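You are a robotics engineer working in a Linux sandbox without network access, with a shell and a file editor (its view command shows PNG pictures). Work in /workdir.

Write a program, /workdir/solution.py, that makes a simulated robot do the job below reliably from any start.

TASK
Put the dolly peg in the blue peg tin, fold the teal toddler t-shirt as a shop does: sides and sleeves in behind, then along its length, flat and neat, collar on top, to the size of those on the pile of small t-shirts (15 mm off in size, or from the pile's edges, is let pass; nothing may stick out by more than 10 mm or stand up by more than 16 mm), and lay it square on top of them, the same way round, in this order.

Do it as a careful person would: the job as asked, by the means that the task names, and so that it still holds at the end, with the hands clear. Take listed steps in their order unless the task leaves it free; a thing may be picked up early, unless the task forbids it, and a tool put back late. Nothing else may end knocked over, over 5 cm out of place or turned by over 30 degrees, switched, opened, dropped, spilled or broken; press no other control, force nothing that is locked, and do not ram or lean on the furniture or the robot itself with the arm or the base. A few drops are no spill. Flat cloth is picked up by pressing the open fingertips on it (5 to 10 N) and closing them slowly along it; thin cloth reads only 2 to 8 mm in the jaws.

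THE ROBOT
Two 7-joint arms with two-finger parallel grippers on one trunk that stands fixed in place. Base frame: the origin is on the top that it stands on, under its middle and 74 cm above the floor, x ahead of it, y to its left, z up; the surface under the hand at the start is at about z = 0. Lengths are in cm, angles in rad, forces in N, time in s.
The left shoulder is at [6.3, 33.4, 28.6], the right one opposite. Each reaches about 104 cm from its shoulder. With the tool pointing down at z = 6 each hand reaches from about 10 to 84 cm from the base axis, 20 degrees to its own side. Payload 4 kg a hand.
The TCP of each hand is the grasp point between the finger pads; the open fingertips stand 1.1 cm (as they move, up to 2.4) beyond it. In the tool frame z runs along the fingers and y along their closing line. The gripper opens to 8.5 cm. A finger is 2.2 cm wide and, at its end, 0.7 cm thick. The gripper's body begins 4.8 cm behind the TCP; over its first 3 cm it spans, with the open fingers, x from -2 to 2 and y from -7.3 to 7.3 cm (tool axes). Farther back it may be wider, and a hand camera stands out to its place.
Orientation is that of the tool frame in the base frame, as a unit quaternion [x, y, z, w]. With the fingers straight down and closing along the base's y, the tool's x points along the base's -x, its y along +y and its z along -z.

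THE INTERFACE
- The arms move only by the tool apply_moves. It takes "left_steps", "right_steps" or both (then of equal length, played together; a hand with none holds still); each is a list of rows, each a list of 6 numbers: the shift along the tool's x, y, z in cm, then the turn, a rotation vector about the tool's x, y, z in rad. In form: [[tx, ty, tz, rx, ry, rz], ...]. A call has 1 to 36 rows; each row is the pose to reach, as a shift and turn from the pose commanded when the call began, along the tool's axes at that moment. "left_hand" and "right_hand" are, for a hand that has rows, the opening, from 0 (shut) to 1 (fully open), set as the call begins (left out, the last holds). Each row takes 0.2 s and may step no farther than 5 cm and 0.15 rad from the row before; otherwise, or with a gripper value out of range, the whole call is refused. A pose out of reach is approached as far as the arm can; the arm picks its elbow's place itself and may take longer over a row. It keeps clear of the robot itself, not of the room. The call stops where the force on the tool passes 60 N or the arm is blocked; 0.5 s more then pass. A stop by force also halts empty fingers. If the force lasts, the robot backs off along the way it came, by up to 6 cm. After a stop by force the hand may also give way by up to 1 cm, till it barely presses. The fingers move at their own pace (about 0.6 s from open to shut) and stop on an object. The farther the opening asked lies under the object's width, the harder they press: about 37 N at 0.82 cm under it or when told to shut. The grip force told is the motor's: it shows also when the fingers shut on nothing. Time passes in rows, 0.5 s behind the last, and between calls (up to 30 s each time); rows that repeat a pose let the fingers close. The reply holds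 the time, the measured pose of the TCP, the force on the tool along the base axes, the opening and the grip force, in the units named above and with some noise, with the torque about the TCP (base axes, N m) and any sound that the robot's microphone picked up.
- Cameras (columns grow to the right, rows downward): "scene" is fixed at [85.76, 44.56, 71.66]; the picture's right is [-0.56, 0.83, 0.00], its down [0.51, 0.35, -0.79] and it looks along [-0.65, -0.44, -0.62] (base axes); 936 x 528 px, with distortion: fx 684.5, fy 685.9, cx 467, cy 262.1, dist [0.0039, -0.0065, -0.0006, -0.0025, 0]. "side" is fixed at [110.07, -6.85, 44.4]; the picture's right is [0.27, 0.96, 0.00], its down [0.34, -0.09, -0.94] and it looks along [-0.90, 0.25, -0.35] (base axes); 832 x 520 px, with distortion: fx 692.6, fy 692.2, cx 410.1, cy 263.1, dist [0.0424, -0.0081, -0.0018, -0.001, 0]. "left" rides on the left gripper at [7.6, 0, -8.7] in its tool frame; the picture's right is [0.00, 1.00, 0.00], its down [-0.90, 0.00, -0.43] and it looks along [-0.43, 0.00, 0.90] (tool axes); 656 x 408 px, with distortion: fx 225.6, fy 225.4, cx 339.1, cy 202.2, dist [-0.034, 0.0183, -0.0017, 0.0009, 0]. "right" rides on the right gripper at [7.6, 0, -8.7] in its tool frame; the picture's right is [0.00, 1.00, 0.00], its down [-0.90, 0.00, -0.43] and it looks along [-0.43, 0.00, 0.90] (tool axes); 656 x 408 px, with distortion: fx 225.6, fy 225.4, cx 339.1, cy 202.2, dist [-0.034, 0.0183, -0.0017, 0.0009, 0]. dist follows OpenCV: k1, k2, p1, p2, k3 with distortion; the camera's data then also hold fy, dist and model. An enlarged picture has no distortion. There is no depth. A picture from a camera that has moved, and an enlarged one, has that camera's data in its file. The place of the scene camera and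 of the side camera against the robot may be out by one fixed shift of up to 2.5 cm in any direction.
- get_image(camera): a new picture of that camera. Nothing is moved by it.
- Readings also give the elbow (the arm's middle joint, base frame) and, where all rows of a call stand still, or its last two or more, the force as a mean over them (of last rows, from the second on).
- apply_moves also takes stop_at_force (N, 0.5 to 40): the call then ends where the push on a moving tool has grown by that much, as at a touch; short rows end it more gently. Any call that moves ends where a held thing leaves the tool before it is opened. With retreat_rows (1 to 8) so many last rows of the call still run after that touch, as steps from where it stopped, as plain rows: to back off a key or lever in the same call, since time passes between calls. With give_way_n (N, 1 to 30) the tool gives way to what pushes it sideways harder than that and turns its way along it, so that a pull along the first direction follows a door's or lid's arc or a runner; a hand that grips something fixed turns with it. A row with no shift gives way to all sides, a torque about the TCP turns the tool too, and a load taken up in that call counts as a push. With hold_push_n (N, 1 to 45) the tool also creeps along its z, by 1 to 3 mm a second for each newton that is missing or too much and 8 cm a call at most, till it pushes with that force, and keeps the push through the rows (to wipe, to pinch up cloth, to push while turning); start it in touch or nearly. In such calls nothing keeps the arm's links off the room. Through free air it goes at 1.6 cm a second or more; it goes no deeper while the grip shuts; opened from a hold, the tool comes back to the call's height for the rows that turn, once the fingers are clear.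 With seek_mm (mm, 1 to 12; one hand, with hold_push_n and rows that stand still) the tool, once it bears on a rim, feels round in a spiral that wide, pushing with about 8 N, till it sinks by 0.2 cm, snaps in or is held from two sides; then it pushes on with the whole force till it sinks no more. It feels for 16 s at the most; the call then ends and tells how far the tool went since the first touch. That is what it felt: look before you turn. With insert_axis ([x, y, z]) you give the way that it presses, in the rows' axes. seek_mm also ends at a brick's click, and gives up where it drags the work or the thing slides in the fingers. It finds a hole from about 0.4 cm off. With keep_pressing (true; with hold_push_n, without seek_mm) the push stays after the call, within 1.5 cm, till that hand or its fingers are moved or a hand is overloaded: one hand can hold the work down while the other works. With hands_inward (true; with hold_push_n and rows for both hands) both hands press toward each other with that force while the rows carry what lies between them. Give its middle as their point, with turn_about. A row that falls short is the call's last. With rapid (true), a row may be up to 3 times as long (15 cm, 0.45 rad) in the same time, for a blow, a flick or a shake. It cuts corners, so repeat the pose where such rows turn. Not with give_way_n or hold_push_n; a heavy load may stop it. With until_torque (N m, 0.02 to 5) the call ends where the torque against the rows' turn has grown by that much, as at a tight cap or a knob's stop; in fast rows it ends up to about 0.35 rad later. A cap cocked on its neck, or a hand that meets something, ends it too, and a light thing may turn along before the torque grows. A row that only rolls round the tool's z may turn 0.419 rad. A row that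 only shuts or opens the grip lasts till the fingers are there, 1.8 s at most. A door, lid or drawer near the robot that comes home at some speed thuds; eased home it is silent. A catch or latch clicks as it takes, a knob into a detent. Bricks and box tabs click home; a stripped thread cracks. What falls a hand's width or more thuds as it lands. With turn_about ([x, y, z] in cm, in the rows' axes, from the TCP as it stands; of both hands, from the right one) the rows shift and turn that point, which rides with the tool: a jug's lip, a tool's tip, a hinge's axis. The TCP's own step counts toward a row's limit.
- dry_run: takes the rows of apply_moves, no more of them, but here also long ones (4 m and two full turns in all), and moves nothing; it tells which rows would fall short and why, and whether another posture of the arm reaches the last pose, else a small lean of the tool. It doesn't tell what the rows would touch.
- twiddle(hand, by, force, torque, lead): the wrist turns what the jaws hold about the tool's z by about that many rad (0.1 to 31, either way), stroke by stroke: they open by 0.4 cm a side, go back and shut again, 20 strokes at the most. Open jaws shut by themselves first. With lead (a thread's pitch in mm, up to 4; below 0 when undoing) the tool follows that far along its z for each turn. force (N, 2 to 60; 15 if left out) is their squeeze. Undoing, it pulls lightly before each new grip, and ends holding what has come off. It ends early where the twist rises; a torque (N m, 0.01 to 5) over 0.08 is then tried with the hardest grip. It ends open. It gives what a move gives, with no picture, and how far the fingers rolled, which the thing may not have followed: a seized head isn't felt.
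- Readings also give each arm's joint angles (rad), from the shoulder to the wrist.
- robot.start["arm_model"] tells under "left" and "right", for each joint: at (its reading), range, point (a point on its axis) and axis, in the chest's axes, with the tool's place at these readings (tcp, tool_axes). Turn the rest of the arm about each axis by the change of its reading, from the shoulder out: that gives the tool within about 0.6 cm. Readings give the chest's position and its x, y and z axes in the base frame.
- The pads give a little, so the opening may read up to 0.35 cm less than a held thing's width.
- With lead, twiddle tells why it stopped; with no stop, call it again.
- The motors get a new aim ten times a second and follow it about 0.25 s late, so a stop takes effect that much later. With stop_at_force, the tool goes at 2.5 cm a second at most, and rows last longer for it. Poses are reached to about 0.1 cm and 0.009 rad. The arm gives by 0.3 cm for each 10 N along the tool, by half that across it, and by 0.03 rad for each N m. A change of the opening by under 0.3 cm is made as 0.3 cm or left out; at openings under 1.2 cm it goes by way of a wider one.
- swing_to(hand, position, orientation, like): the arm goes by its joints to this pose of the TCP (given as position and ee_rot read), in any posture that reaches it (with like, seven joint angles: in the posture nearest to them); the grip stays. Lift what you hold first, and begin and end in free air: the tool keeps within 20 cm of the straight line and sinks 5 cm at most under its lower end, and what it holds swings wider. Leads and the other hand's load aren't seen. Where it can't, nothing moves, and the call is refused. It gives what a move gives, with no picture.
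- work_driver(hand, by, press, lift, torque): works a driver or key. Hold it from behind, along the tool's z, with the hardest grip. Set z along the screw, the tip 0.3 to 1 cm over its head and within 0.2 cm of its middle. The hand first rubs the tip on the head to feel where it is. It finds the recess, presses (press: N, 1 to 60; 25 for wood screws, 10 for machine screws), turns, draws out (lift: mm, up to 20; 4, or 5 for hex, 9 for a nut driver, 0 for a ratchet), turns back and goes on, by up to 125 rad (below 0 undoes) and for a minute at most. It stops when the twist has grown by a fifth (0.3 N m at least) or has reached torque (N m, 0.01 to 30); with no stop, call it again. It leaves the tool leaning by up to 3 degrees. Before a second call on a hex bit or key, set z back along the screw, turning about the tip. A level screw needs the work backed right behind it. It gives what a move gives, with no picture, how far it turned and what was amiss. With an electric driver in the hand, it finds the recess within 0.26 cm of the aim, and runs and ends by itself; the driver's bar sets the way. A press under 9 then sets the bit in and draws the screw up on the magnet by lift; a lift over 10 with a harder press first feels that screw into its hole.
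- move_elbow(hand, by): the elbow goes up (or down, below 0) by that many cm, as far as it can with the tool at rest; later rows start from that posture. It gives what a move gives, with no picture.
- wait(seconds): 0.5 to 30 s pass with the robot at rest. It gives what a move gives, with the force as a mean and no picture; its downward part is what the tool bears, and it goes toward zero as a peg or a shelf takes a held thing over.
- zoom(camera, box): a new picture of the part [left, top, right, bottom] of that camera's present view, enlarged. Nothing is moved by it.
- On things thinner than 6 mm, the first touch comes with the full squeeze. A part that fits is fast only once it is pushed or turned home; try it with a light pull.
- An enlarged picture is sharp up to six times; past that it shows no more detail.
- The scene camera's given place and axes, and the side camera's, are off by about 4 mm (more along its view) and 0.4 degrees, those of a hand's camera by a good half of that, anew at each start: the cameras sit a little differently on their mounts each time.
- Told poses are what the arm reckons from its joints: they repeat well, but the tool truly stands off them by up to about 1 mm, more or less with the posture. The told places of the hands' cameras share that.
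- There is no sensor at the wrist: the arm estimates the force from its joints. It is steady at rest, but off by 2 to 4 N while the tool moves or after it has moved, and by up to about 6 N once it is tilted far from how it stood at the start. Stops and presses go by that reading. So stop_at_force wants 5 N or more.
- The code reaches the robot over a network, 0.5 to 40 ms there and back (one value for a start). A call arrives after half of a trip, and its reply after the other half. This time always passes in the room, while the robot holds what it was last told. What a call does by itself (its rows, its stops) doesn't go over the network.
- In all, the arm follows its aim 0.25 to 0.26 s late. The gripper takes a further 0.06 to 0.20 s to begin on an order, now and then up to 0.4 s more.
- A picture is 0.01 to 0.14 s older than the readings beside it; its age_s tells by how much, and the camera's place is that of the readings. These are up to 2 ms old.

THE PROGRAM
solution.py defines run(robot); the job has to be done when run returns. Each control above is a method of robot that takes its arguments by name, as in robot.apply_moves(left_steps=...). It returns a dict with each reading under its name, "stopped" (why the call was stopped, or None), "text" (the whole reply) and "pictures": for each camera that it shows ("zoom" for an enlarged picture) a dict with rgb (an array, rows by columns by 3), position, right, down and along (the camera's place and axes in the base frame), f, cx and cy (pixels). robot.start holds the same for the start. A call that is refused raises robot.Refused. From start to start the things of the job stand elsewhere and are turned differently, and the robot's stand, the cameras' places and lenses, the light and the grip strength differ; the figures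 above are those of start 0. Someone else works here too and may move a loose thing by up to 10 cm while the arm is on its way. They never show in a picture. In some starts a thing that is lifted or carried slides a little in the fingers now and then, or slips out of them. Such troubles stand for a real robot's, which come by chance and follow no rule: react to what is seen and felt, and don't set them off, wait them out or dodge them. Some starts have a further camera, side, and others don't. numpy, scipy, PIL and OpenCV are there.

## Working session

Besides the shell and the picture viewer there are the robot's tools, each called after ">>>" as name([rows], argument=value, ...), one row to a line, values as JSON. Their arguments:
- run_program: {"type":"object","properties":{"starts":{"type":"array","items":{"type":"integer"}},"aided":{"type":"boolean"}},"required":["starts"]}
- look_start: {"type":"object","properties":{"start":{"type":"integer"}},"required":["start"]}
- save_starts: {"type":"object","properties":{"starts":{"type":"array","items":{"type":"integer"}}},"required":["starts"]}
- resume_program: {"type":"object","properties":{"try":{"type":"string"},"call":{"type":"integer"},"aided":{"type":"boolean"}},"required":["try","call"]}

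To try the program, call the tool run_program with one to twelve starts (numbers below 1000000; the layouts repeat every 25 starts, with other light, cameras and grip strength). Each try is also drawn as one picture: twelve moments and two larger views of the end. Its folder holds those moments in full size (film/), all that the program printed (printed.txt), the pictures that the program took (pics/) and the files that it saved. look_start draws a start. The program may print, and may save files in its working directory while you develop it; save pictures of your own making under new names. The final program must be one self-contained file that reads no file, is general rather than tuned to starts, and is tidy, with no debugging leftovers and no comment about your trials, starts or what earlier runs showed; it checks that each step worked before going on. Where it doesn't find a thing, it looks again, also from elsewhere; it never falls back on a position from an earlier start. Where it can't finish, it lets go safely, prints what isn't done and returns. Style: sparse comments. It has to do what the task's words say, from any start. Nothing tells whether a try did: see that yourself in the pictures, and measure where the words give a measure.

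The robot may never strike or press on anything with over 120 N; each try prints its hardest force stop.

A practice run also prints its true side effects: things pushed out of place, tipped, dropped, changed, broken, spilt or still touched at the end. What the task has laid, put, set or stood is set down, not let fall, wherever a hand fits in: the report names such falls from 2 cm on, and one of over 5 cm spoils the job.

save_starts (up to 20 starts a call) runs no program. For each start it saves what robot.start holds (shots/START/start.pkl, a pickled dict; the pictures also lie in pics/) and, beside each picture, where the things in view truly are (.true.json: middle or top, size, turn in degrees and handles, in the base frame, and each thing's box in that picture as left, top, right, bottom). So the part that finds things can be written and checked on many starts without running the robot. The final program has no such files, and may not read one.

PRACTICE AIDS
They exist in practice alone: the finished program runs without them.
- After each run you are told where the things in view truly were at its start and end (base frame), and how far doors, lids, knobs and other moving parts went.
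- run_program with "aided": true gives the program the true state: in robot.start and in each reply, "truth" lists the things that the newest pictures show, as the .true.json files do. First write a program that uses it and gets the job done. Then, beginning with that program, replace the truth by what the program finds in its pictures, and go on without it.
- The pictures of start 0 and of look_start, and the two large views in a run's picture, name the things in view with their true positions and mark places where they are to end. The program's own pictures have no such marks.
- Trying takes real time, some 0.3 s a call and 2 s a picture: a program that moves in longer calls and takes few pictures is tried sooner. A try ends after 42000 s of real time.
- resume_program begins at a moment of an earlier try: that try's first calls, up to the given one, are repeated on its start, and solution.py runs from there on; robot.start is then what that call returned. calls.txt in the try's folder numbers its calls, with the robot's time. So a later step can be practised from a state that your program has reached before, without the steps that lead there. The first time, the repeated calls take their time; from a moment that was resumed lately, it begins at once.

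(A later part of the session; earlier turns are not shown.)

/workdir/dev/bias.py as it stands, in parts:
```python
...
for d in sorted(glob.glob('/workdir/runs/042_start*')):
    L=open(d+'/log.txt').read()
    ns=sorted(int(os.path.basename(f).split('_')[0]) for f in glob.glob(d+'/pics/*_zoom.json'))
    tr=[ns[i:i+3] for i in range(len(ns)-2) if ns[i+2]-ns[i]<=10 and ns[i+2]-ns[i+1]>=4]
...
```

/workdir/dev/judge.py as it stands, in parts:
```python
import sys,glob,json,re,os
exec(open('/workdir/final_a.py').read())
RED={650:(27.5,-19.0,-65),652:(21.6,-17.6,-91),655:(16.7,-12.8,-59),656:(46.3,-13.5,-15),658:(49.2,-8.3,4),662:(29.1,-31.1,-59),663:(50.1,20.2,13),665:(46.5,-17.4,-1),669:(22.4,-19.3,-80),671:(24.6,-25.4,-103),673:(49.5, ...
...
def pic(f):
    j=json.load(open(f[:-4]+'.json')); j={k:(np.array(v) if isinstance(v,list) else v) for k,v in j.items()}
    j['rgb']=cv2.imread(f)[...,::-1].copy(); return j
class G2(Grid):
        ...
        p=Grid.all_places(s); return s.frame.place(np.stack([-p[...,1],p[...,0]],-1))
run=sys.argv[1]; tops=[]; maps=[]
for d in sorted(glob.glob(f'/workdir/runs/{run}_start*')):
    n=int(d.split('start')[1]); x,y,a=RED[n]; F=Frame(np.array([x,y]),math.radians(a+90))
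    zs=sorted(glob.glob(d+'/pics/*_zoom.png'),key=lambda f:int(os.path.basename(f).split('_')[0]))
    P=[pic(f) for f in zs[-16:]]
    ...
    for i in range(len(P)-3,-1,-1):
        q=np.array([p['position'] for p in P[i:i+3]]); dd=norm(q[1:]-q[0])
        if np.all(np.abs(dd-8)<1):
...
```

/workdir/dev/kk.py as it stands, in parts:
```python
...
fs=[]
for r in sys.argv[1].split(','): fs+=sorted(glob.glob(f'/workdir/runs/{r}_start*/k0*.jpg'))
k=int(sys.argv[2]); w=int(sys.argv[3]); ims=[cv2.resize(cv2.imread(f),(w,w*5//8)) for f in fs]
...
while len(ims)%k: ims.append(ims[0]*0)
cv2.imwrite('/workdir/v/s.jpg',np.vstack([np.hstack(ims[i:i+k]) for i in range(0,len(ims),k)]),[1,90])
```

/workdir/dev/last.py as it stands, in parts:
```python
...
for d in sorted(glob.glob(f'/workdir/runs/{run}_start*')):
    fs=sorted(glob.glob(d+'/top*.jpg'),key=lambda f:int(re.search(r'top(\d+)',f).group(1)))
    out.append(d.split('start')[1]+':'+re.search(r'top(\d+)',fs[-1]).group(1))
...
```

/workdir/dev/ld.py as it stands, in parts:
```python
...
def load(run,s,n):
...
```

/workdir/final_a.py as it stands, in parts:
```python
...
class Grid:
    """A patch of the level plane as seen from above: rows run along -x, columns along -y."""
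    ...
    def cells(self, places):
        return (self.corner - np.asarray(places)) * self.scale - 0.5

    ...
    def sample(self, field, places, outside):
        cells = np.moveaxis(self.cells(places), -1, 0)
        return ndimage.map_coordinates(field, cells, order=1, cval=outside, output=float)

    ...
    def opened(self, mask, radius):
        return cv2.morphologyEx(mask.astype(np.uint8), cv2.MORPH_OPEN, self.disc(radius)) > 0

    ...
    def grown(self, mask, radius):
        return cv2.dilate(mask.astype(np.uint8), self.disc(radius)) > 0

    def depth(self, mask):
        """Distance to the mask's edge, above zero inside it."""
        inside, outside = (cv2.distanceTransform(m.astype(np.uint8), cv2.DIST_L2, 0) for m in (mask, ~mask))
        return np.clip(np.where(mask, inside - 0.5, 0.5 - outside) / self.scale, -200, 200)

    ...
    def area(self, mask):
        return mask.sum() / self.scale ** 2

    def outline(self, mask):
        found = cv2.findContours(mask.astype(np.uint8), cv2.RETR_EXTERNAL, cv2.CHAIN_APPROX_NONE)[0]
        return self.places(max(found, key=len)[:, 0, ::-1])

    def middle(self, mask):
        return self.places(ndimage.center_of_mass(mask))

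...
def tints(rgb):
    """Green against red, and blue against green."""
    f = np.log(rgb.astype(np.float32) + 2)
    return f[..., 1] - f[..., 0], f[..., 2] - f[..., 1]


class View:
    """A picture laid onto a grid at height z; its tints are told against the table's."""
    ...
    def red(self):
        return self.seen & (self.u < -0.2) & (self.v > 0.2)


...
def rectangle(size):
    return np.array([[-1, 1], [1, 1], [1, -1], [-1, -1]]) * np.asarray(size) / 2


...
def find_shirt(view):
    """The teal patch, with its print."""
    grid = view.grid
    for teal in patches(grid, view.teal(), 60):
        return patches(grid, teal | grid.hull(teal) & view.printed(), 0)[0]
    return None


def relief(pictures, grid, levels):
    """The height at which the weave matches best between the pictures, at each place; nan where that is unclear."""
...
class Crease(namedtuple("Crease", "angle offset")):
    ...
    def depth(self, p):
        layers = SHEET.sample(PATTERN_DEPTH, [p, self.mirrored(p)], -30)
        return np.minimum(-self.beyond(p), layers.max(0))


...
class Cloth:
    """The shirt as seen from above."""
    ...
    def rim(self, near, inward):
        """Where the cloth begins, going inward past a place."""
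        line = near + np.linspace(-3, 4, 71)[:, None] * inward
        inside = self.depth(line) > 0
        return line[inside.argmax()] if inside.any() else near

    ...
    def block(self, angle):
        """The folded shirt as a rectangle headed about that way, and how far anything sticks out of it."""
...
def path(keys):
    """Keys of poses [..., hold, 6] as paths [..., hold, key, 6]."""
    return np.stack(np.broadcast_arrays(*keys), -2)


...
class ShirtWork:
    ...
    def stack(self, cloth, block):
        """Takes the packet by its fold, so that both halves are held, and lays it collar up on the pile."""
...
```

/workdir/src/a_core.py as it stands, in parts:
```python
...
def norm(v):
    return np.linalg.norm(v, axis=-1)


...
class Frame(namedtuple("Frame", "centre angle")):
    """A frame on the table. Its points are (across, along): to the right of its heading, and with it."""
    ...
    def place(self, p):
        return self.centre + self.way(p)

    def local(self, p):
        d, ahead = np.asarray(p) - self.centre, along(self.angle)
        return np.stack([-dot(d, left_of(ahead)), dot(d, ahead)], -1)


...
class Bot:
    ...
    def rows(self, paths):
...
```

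View /workdir/v/h.jpg

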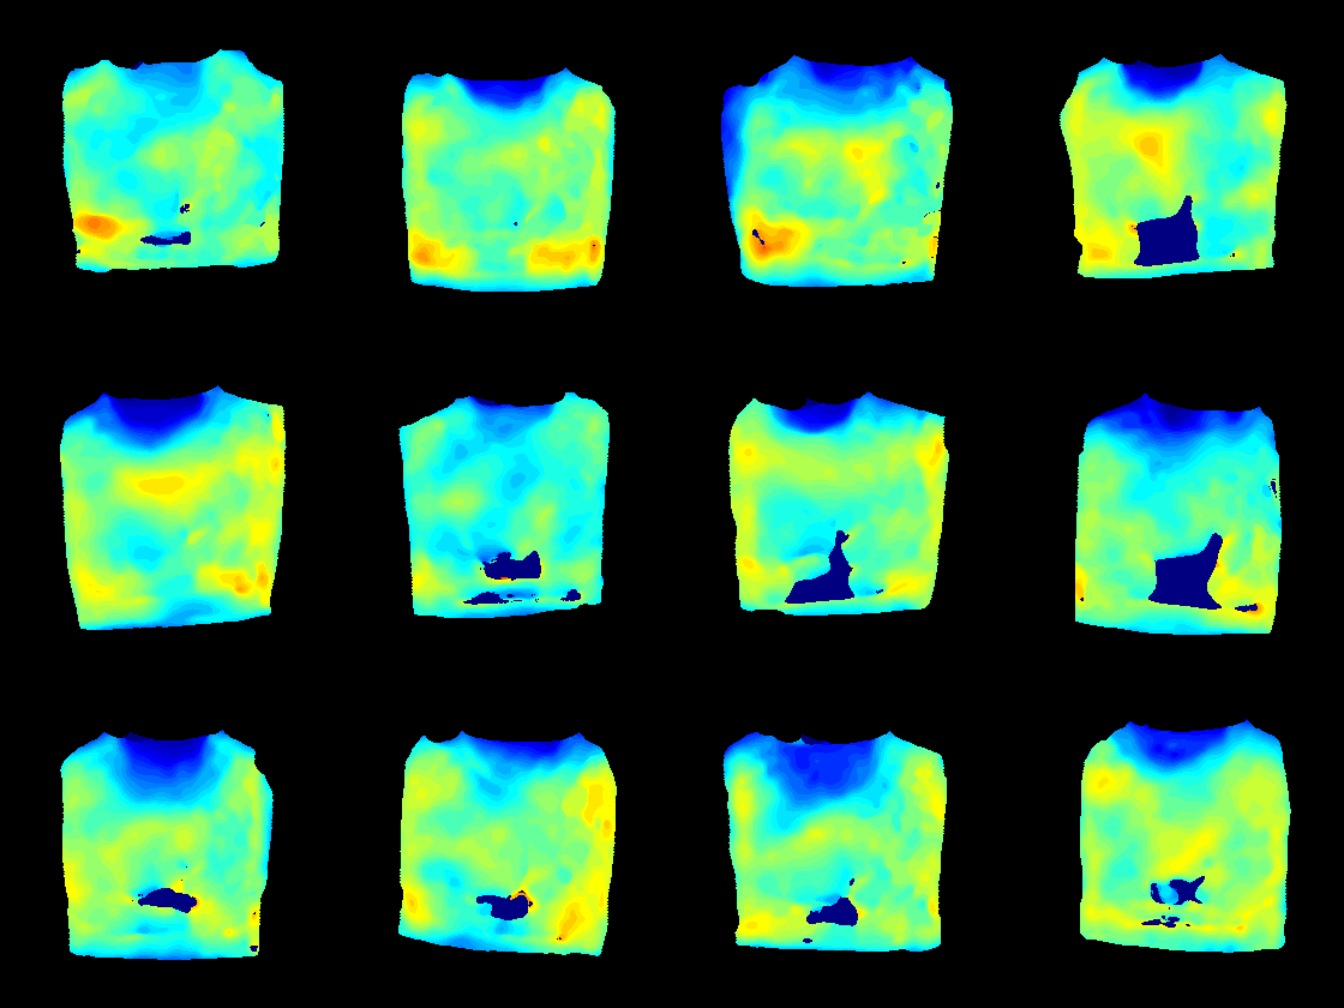

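```bash
cd /workdir; cat > dev/story.py <<'E'
# story.py RUN starts : top views of the shirt from the strip on (unaided runs)
import sys,glob,json,re,os
src=open('/workdir/dev/judge.py').read(); exec(src[:src.index('run=sys.argv')])
run=sys.argv[1]; rows=[]; K=int(sys.argv[3]) if len(sys.argv)>3 else 7
for n in map(int,sys.argv[2].split(',')):
    d=f'/workdir/runs/{run}_start{n}'; x,y,a=RED[n]; F=Frame(np.array([x,y]),math.radians(a+90))
    zs=sorted(glob.glob(d+'/pics/*_zoom.png'),key=lambda f:int(os.path.basename(f).split('_')[0]))[-34:]; ims=[]; txt=[]
    for f in zs:
        p=pic(f); z=p['position'][2]
        if z<52 or norm(p['position'][:2]-F.centre)>14: continue
        g=G2(F,13,10); flat=Grid((0,0),13,10); v=View(p,g,5.3,(0,0,1)); rgb=v.rgb; rim=np.ones(g.shape,bool); rim[12:-12,12:-12]=False
        u_,v_=tints(rgb); wood=rim&v.seen&(v_<-0.1)
        if wood.sum()<100: continue
        v=View(p,g,5.3,(np.median(u_[wood]),np.median(v_[wood]),np.median(rgb[wood,1]))); v.grid=flat; m=find_shirt(v)
        if m is None or not 280<flat.area(m)<400 or v.red().sum()>4000: ims=[]; txt=[]; continue
        c=Cloth(v,m); b=c.block(0.0); e=b.frame.local(c.edge)
        im=np.clip(rgb*130/np.median(rgb[m,1]),0,255).astype(np.uint8)[...,::-1].copy()
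        cv2.polylines(im,[np.round(flat.cells(Frame(np.zeros(2),0.).place(rectangle((18,19.9))))[:,::-1]).astype(np.int32)],True,(0,255,255),1)
        cv2.putText(im,f'{n} {os.path.basename(f)[:3]}',(3,12),0,.45,(255,255,255),1); ims.append(im)
        o=Frame(np.zeros(2),0.).local(b.frame.centre)
        txt.append(f'({o[0]:.1f},{o[1]:.1f},{math.degrees(b.frame.angle):.0f}d w{b.size[0]:.1f}/{np.ptp(e[:,0]):.1f} l{b.size[1]:.1f})')
    print(n,' '.join(txt)); ims=ims if len(ims)<=K else ims[:K-1]+ims[-1:]
    rows.append(np.hstack(ims+[ims[0]*0]*(K-len(ims))))
cv2.imwrite('/workdir/v/s.jpg',np.vstack(rows),[1,90])
E
python3 dev/story.py 045 656,662,663,665,671,674 >/tmp/a.txt; cat /tmp/a.txt; python3 dev/story.py 045 650,652,655,658,669,673
```

```text
656 (-0.1,0.9,2d w17.9/20.0 l19.1) (-0.1,0.5,2d w18.0/19.9 l19.0) (-0.1,0.5,2d w18.0/20.0 l19.0) (-0.1,0.4,1d w18.0/19.9 l19.4) (-0.1,0.3,1d w18.0/19.9 l19.3)
662 (0.2,0.2,1d w17.2/18.2 l19.3) (0.1,-0.0,1d w17.2/18.6 l19.5)
663 (0.2,1.0,-1d w18.0/19.4 l18.9) (-0.2,0.5,1d w18.2/19.1 l19.0) (-0.1,0.5,1d w18.3/19.2 l19.1) (-0.2,0.2,-1d w18.5/19.3 l19.5)
665 (0.2,-1.0,-1d w17.4/17.9 l20.1) (0.3,-0.7,-2d w17.5/18.0 l20.3) (0.2,-1.0,-2d w17.7/18.1 l20.7) (0.2,-0.9,-2d w17.7/17.9 l20.7) (0.3,-0.6,-2d w17.7/18.0 l20.8) (0.2,-0.5,-2d w17.8/18.0 l20.9) (0.2,-0.7,-1d w17.8/18.2 l21.0) (0.2,-0.7,-1d w17.8/18.2 l21.0)
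671 (0.2,0.4,1d w19.4/21.7 l20.0) (-0.9,0.8,10d w18.0/18.8 l18.2) (0.3,0.3,-3d w18.4/19.0 l18.8) (0.3,0.0,-3d w18.6/18.9 l19.6)
674 (0.6,1.2,-3d w17.7/18.1 l19.5) (0.7,0.6,-1d w18.0/18.3 l19.8) (0.7,0.5,-1d w18.2/18.5 l20.4)
650 (0.5,1.6,-0d w18.7/19.7 l18.9) (0.5,0.9,1d w18.9/19.6 l18.6) (0.5,0.8,2d w18.9/19.5 l19.1) (0.4,0.8,2d w18.9/19.5 l19.1)
652 (0.3,-1.5,-1d w18.1/18.7 l18.9) (0.3,-0.5,-1d w18.3/18.7 l19.3) (0.3,-0.8,-1d w18.3/18.7 l19.7)
655 (-0.9,-0.2,4d w18.1/19.9 l19.3) (-0.4,0.2,-0d w19.1/20.5 l19.6) (-0.5,-0.1,0d w19.0/20.2 l20.3) (-0.4,-0.1,0d w19.1/20.2 l20.3)
658 (0.4,0.9,-1d w18.9/19.7 l19.7) (0.4,0.2,-1d w19.0/19.8 l20.3) (0.4,-0.0,-0d w19.1/19.8 l21.2) (0.4,-0.1,-0d w19.1/19.8 l21.1)
669 (-0.1,-1.8,0d w17.5/18.6 l19.0) (-0.0,-0.4,-1d w17.6/18.6 l19.4) (-0.2,-0.8,-2d w18.0/18.6 l19.7) (-0.1,-0.2,-1d w17.9/18.6 l20.2) (-0.2,-0.3,-2d w18.1/18.8 l20.3)
673 (-0.5,0.1,2d w18.2/19.3 l18.9) (-0.4,0.1,1d w18.5/19.5 l19.0) (-0.3,-0.0,1d w18.5/19.6 l19.2) (-0.4,-0.0,1d w18.5/19.5 l19.2)
```

View /workdir/v/s.jpg

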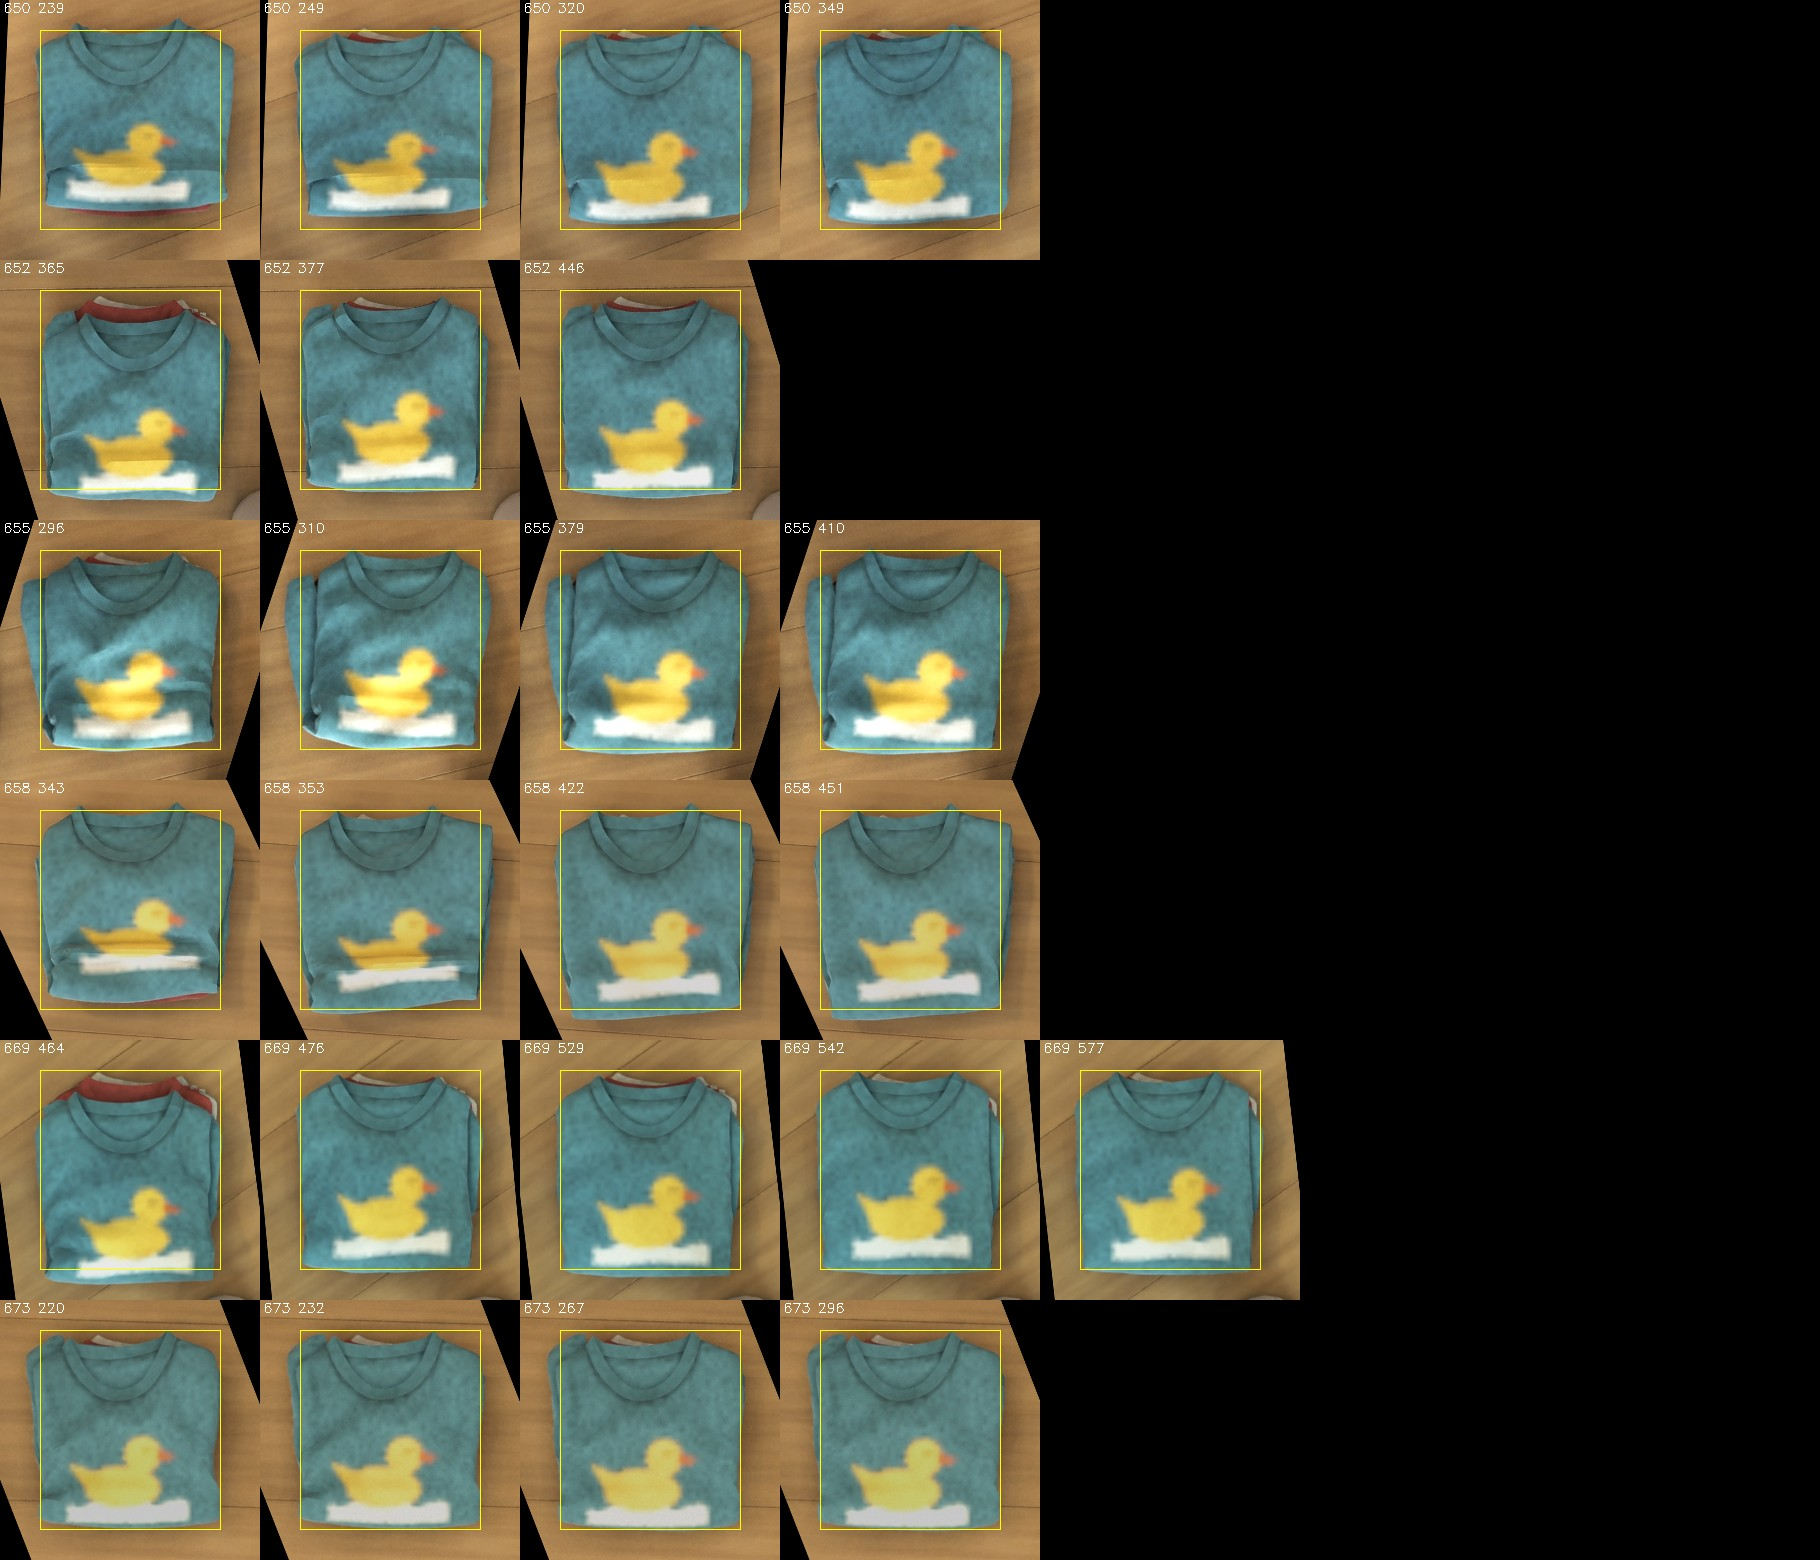

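```bash
cd /workdir; cat > dev/peekdata.py <<'E'
import sys,glob,json,re,os,pickle
src=open('/workdir/dev/judge.py').read(); exec(src[:src.index('run=sys.argv')])
out=[]
for d in sorted(sum([glob.glob(f'/workdir/runs/{r}_start*') for r in sys.argv[1].split(',')],[])):
    n=int(d.split('start')[1])
    if n in RED: x,y,a=RED[n]
    else:
        m=re.findall(r'^pile .* true \[(.*?), (.*?), .*?\] (\S+)',open(d+'/log.txt').read(),re.M)
        if not m: continue
        x,y,a=map(float,m[-1])
    F=Frame(np.array([x,y]),math.radians(a+90))
    zs=sorted(glob.glob(d+'/pics/*_zoom.json'),key=lambda f:int(os.path.basename(f).split('_')[0]))
    q=np.array([json.load(open(f))['position'] for f in zs])
    trip=[i for i in range(len(zs)-3) if np.all(np.abs(norm(q[i+1:i+3]-q[i])-8)<0.6) and np.ptp(q[i:i+3,2])<0.5]
    for i in trip:
        if i+3 in trip: continue
        P=[pic(f[:-5]+'.png') for f in zs[i:i+4]]
        g=G2(F,14,10); flat=Grid((0,0),14,10); v=View(P[3],g,5.3,(0,0,1)); rgb=v.rgb; rim=np.ones(g.shape,bool); rim[12:-12,12:-12]=False
        u_,v_=tints(rgb); wood=rim&v.seen&(v_<-0.1)
        v=View(P[3],g,5.3,(np.median(u_[wood]),np.median(v_[wood]),np.median(rgb[wood,1]))); v.grid=flat; m=find_shirt(v)
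        if m is None: continue
        t=relief(P[:3],g,np.arange(-2,2,0.1)); h=relief(P[:3],g,4.3+np.arange(-1.5,7,0.1))-(np.nanmedian(t) if np.isfinite(t).any() else 0)
        out.append((n,i,rgb,m,h)); print(n,i,flush=True)
pickle.dump(out,open(f'/tmp/peek_{sys.argv[2]}.pkl','wb'))
E
export OMP_NUM_THREADS=1; (python3 dev/peekdata.py 042,044 a >/tmp/pa.txt 2>&1 &) ; python3 dev/peekdata.py 045 b >/tmp/pb.txt 2>&1; sleep 25; cat /tmp/pa.txt /tmp/pb.txt | tr '\n' ';'; ls -la /tmp/peek_*
```

```text
600 37;601 34;603 30;603 55;604 36;605 24;607 21;609 45;610 30;610 45;611 36;616 25;617 29;619 27;619 47;627 24;639 31;643 26;645 31;646 25;647 25;650 28;652 35;655 32;656 31;658 34;662 26;663 33;665 44;665 60;669 38;669 46;671 25;671 52;671 76;671 98;673 21;674 25;-rw-r--r-- 1 agent agent 34577700 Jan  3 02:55 /tmp/peek_a.pkl
-rw-r--r-- 1 agent agent 27991508 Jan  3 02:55 /tmp/peek_b.pkl
```

```bash
cd /workdir; cat > dev/peek.py <<'E'
import pickle
exec(open('/workdir/final_a.py').read())
D=pickle.load(open('/tmp/peek_a.pkl','rb'))+pickle.load(open('/tmp/peek_b.pkl','rb'))
flat=Grid((0,0),14,10); Z=Frame(np.zeros(2),0.); res=[]
for n,i,rgb,m,h in D:
    e=flat.outline(m); l=Z.local(e); band=(l[:,1]>-8)&(l[:,1]<6.5)&(np.abs(l[:,0])>6); r=[]
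    for L in (1.0,1.2,1.4):
        low=(h-4.1<L)
        high=flat.opened(m&~low&np.isfinite(h),0.3)|flat.opened(m&np.isnan(h),0.8)
        dist=-flat.sample(flat.depth(high),e[band],-9); r.append(np.percentile(dist,95))
    im=np.clip(rgb*130/np.median(rgb[m,1]),0,255).astype(np.uint8)[...,::-1].copy()
    hm=cv2.applyColorMap(np.clip((np.nan_to_num(h)-4.1)/3*255,0,255).astype(np.uint8),cv2.COLORMAP_JET); hm[~m]=0; hm[m&np.isnan(h)]=255
    im=im[25:-25,25:-25].copy(); hm=hm[25:-25,25:-25]
    cv2.putText(im,f'{n} '+' '.join(f'{x:.1f}' for x in r)+f' w{np.ptp(l[:,0]):.1f}',(3,130),0,.5,(0,0,255),2); res.append((r[1],np.hstack([im,hm])))
res.sort(key=lambda t:-t[0]); print(np.round([t[0] for t in res],1))
ims=[t[1] for t in res[:20]]
cv2.imwrite('/workdir/v/s.jpg',np.vstack([np.hstack(ims[i:i+4]) for i in range(0,20,4)]),[1,90])
E
python3 dev/peek.py
```

```text
[ 2.2  1.6  1.2  0.8  0.8  0.6  0.6  0.6  0.6  0.6  0.5  0.5  0.5  0.5
  0.4  0.4  0.4  0.4  0.4  0.4  0.4  0.3  0.3  0.3  0.3  0.2  0.2  0.1
  0.1  0.1  0.1  0.1  0.1 -0.1 -0.1 -0.1 -0.1 -0.1]
```

View /workdir/v/s.jpg

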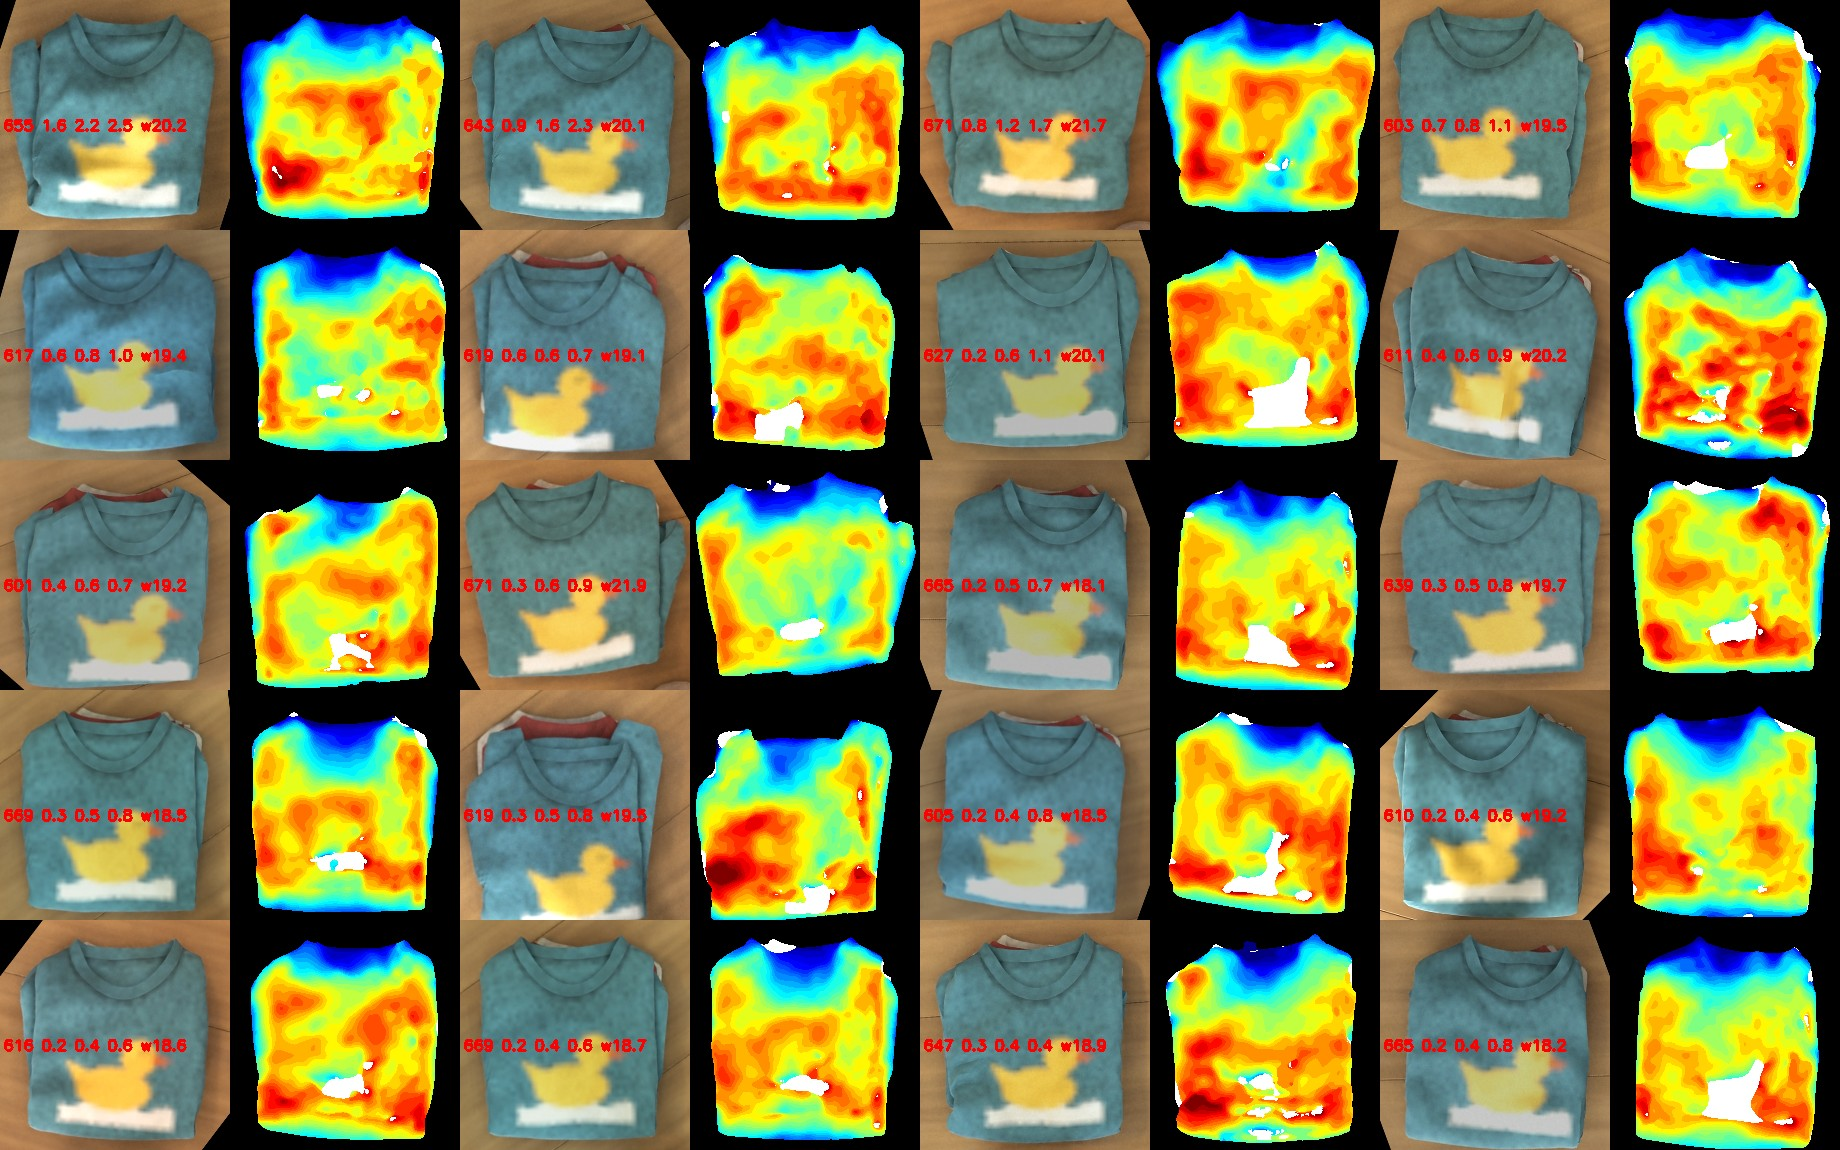

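```bash
cd /workdir; cat > dev/prof.py <<'E'
import pickle,glob,re,sys
exec(open('/workdir/final_a.py').read())
ims=[]; W=[]
for d in sorted(sum([glob.glob(f'/workdir/runs/{r}_start*') for r in sys.argv[1].split(',')],[])):
    for f in sorted(glob.glob(d+'/top*_strip.jpg')):
        n=int(re.search(r'top(\d+)',f).group(1))
        if not glob.glob(d+f'/top{n+2}_stacked.jpg'): continue
        row=[]
        for k in range(3):
            v=pickle.load(open(f'{d}/view{n+k}.pkl','rb')); g=Grid((0,0),1,v['scale']); g.corner,g.shape=v['corner'],v['shape']
            m=np.unpackbits(v['mask'])[:np.prod(g.shape)].reshape(g.shape)>0
            c=Cloth.__new__(Cloth); c.middle=g.middle(m); c.edge=g.outline(m); b=c.block(v['angle']); l=b.frame.local(c.edge)
            if k==0:
                ys=np.array([-18,-14,-10,-5,0,5,9,12,14.5]); w=[np.ptp(l[np.abs(l[:,1]-y)<0.3,0]) for y in ys]; W.append(w); print(d[-3:],np.round(w,1))
            H=210 if k==0 else 120
            yy,xx=np.mgrid[-H:H,-120:120]/10; cells=g.cells(b.frame.place(np.stack([xx*(-1 if k<2 else 1),-yy],-1))).astype(np.float32)
            im=cv2.remap(v['rgb'],cells[...,1],cells[...,0],cv2.INTER_LINEAR).astype(np.float32); im=np.clip(im*130/np.median(v['rgb'][m,1]),0,255).astype(np.uint8); row.append(im)
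        im=np.vstack(row); cv2.putText(im,d[-3:],(3,16),0,.6,(255,255,255),2); ims.append(im)
print('mean',np.round(np.mean(W,0),1),'sd',np.round(np.std(W,0),1))
while len(ims)%10: ims.append(ims[0]*0)
cv2.imwrite('/workdir/v/s.jpg',cv2.resize(np.vstack([np.hstack(ims[i:i+10]) for i in range(0,20,10)]),None,fx=.8,fy=.8,interpolation=cv2.INTER_AREA),[1,90])
E
python3 dev/prof.py 042,044
```

```text
600 [16.4 16.7 16.9 16.9 16.7 16.7 16.8 16.9 16.7]
601 [17.6 17.6 17.6 17.5 17.5 17.2 17.4 17.3 17.1]
603 [17.8 17.7 17.7 17.3 16.9 16.4 16.4 16.4 16.3]
603 [16.7 17.2 17.3 17.3 17.3 17.2 17.3 17.3 17.2]
604 [17.7 17.8 17.6 17.3 17.  16.6 16.4 16.3 15.9]
605 [17.8 18.  18.2 18.2 17.8 17.7 17.7 17.7 17.6]
607 [17.2 17.5 17.8 18.  17.9 17.4 17.5 17.4 17.3]
609 [15.5 16.3 16.9 17.5 17.7 17.8 18.1 18.3 18.4]
610 [16.9 17.6 17.8 18.  18.  17.9 17.9 17.9 17.5]
611 [15.8 16.6 17.3 17.5 17.4 17.5 17.9 17.8 17.6]
616 [17.7 18.1 18.1 18.  17.8 17.3 17.5 17.4 17.5]
617 [17.9 18.5 18.8 18.6 18.4 18.1 18.  17.8 17.5]
619 [16.5 17.1 17.5 17.6 17.5 17.7 17.8 17.8 17.5]
619 [17.  17.4 17.5 17.4 17.  16.8 16.9 17.1 17.1]
627 [18.2 18.5 18.5 18.2 17.8 17.6 17.5 17.5 17.2]
639 [16.3 16.9 17.4 17.3 17.3 17.2 17.5 17.5 17.6]
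643 [17.7 18.  18.1 17.9 17.8 17.3 17.5 17.3 17.1]
645 [16.3 16.6 17.3 17.4 17.5 17.1 17.6 17.6 17.3]
646 [17.7 18.2 18.6 18.4 18.2 18.2 18.2 18.1 17.6]
647 [17.3 17.6 17.6 17.8 17.6 17.4 17.5 17.5 17.3]
mean [17.1 17.5 17.7 17.7 17.6 17.3 17.5 17.4 17.3] sd [0.7 0.6 0.5 0.4 0.4 0.5 0.5 0.5 0.5]
```

View /workdir/v/s.jpg

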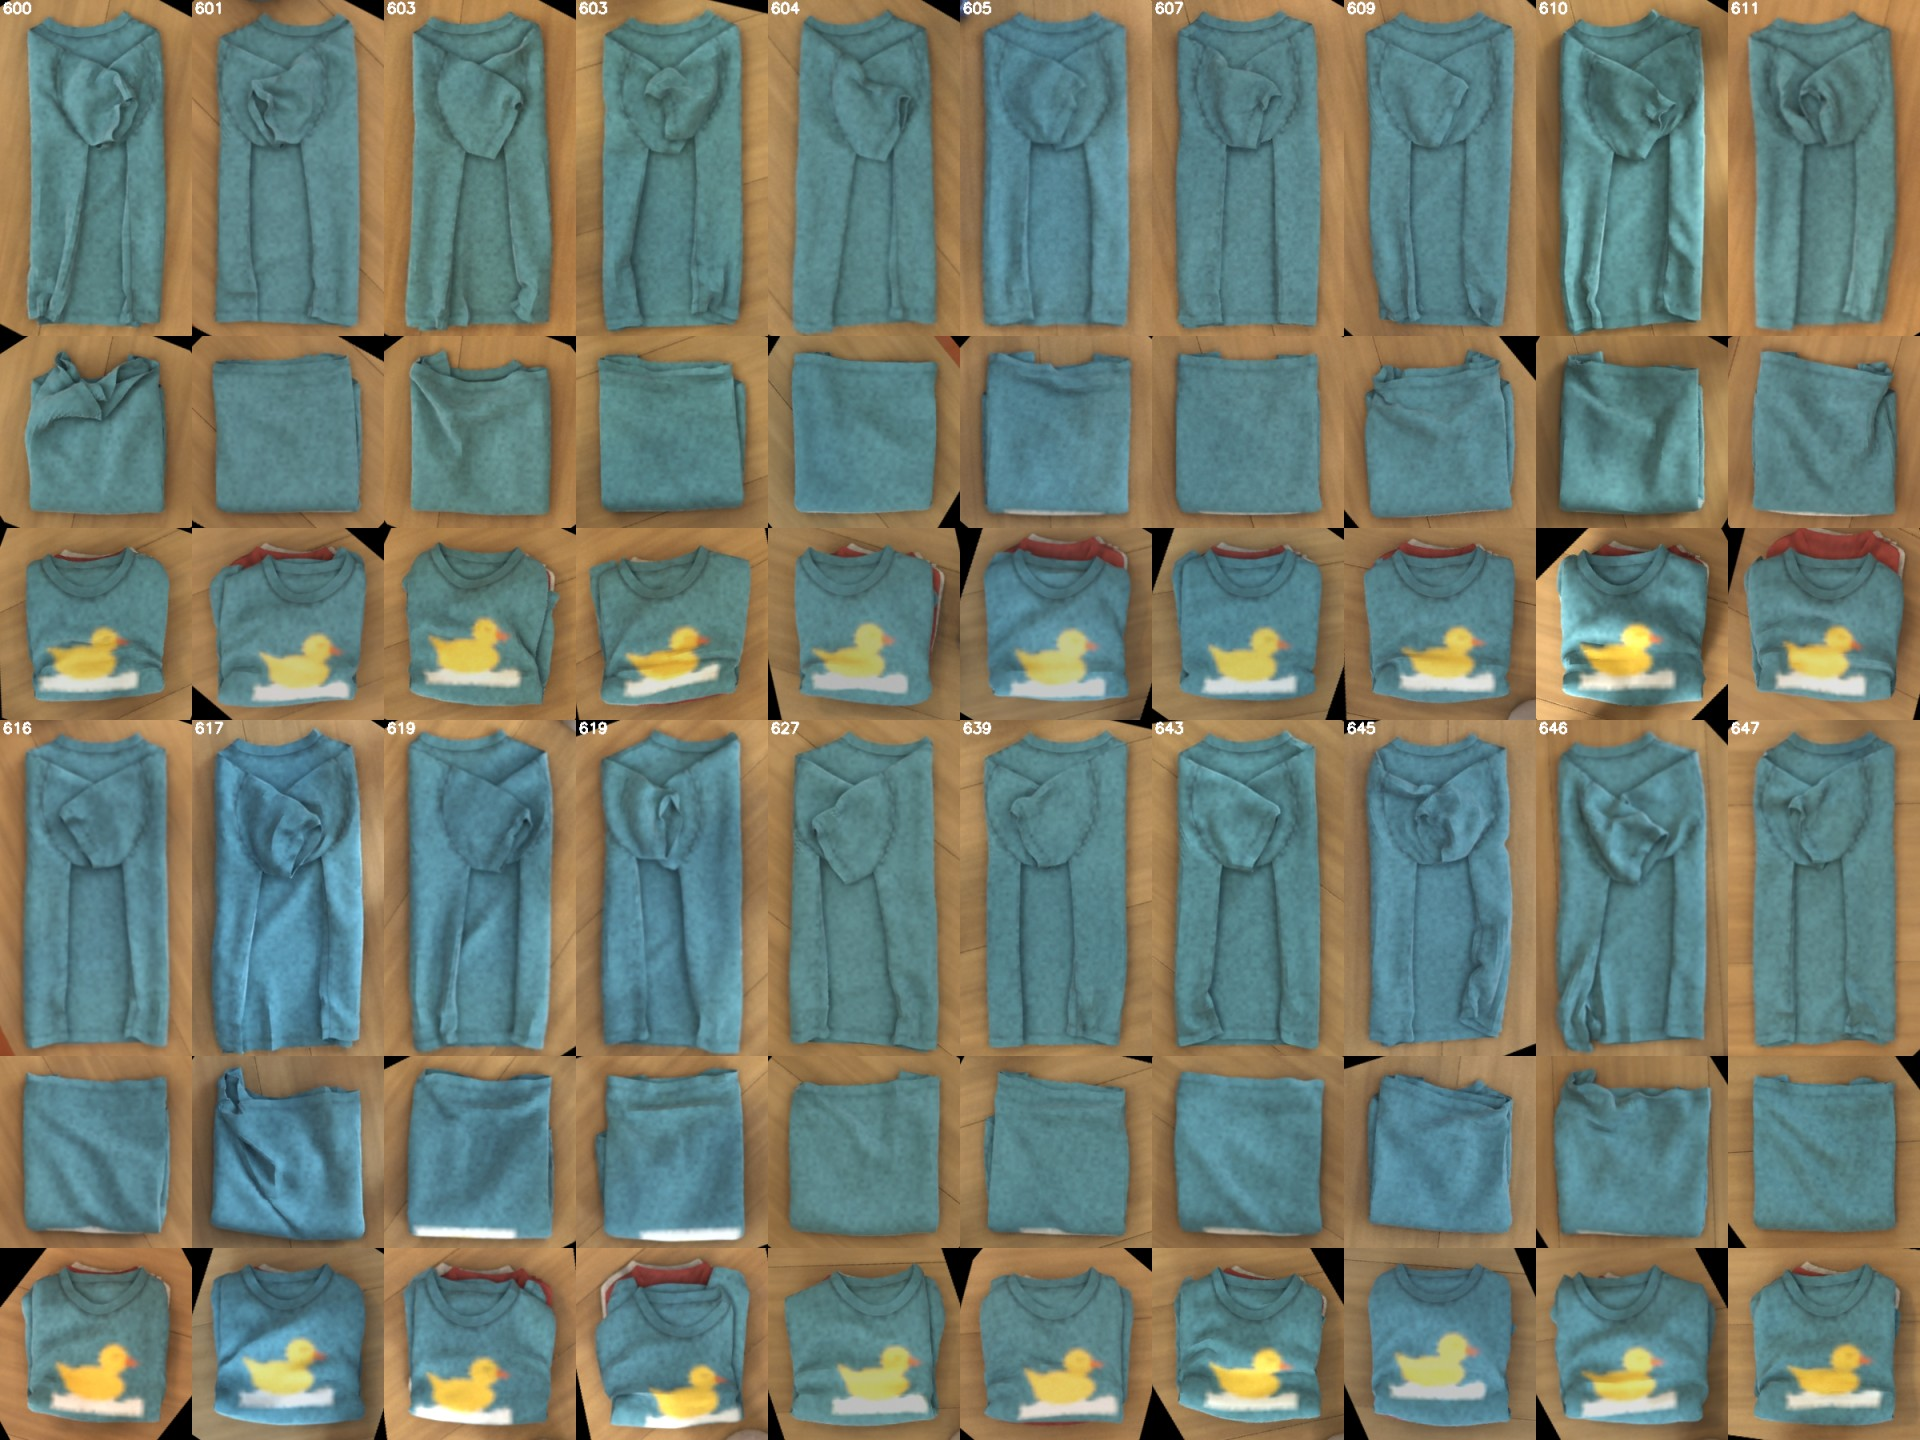

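```bash
cd /workdir; cat > dev/peek2.py <<'E'
import pickle,sys
exec(open('/workdir/final_a.py').read())
D=pickle.load(open('/tmp/peek_a.pkl','rb'))+pickle.load(open('/tmp/peek_b.pkl','rb'))
flat=Grid((0,0),14,10); Z=Frame(np.zeros(2),0.); res=[]
for n,i,rgb,m,h in D:
    c=Cloth.__new__(Cloth); c.grid=flat; c.middle=flat.middle(m); c.edge=flat.outline(m); c.field=flat.depth(m); b=c.block(0.)
    light=np.log(rgb[...,1]+2); u,v=tints(cv2.GaussianBlur(rgb,(0,0),1)); u0=np.median(u[m]); pr=flat.grown(m&(c.field>0.5)&(u<u0-0.25),0.4)
    xs,ys=np.arange(-12,12,0.1),np.arange(-b.size[1]/2+4,b.size[1]/2-3,0.1); P=b.frame.place(np.stack(np.meshgrid(xs,ys),-1))
    L=flat.sample(light,P,0); dep=c.depth(P); bad=(flat.sample(pr,P,0)>0)|(dep<0.4)
    gx=np.where(bad,0,ndimage.gaussian_filter1d(L,1.2,1,order=1)*10)
    R=np.zeros_like(gx)
    for k in (-0.15,-0.07,0,0.07,0.15):
        R=np.maximum(R,np.abs(np.mean([ndimage.shift(gx,(j,j*k),order=1) for j in range(-15,16,3)],0)))
    sc=[R[(dep>d)&(dep<3)].max() for d in (0.9,1.1,1.3)]
    im=np.clip(rgb*130/np.median(rgb[m,1]),0,255).astype(np.uint8)[...,::-1][25:-25,25:-25].copy()
    cv2.putText(im,f'{n} '+' '.join(f'{x:.2f}' for x in sc),(22,120),0,.5,(0,0,255),2); res.append((sc[1],im))
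res.sort(key=lambda t:-t[0]); ims=[t[1] for t in res]; ims+=[ims[0]*0]*2
cv2.imwrite('/workdir/v/s.jpg',np.vstack([np.hstack(ims[i:i+8]) for i in range(0,40,8)]),[1,92])
E
python3 dev/peek2.py
```

```text
(no output)
```

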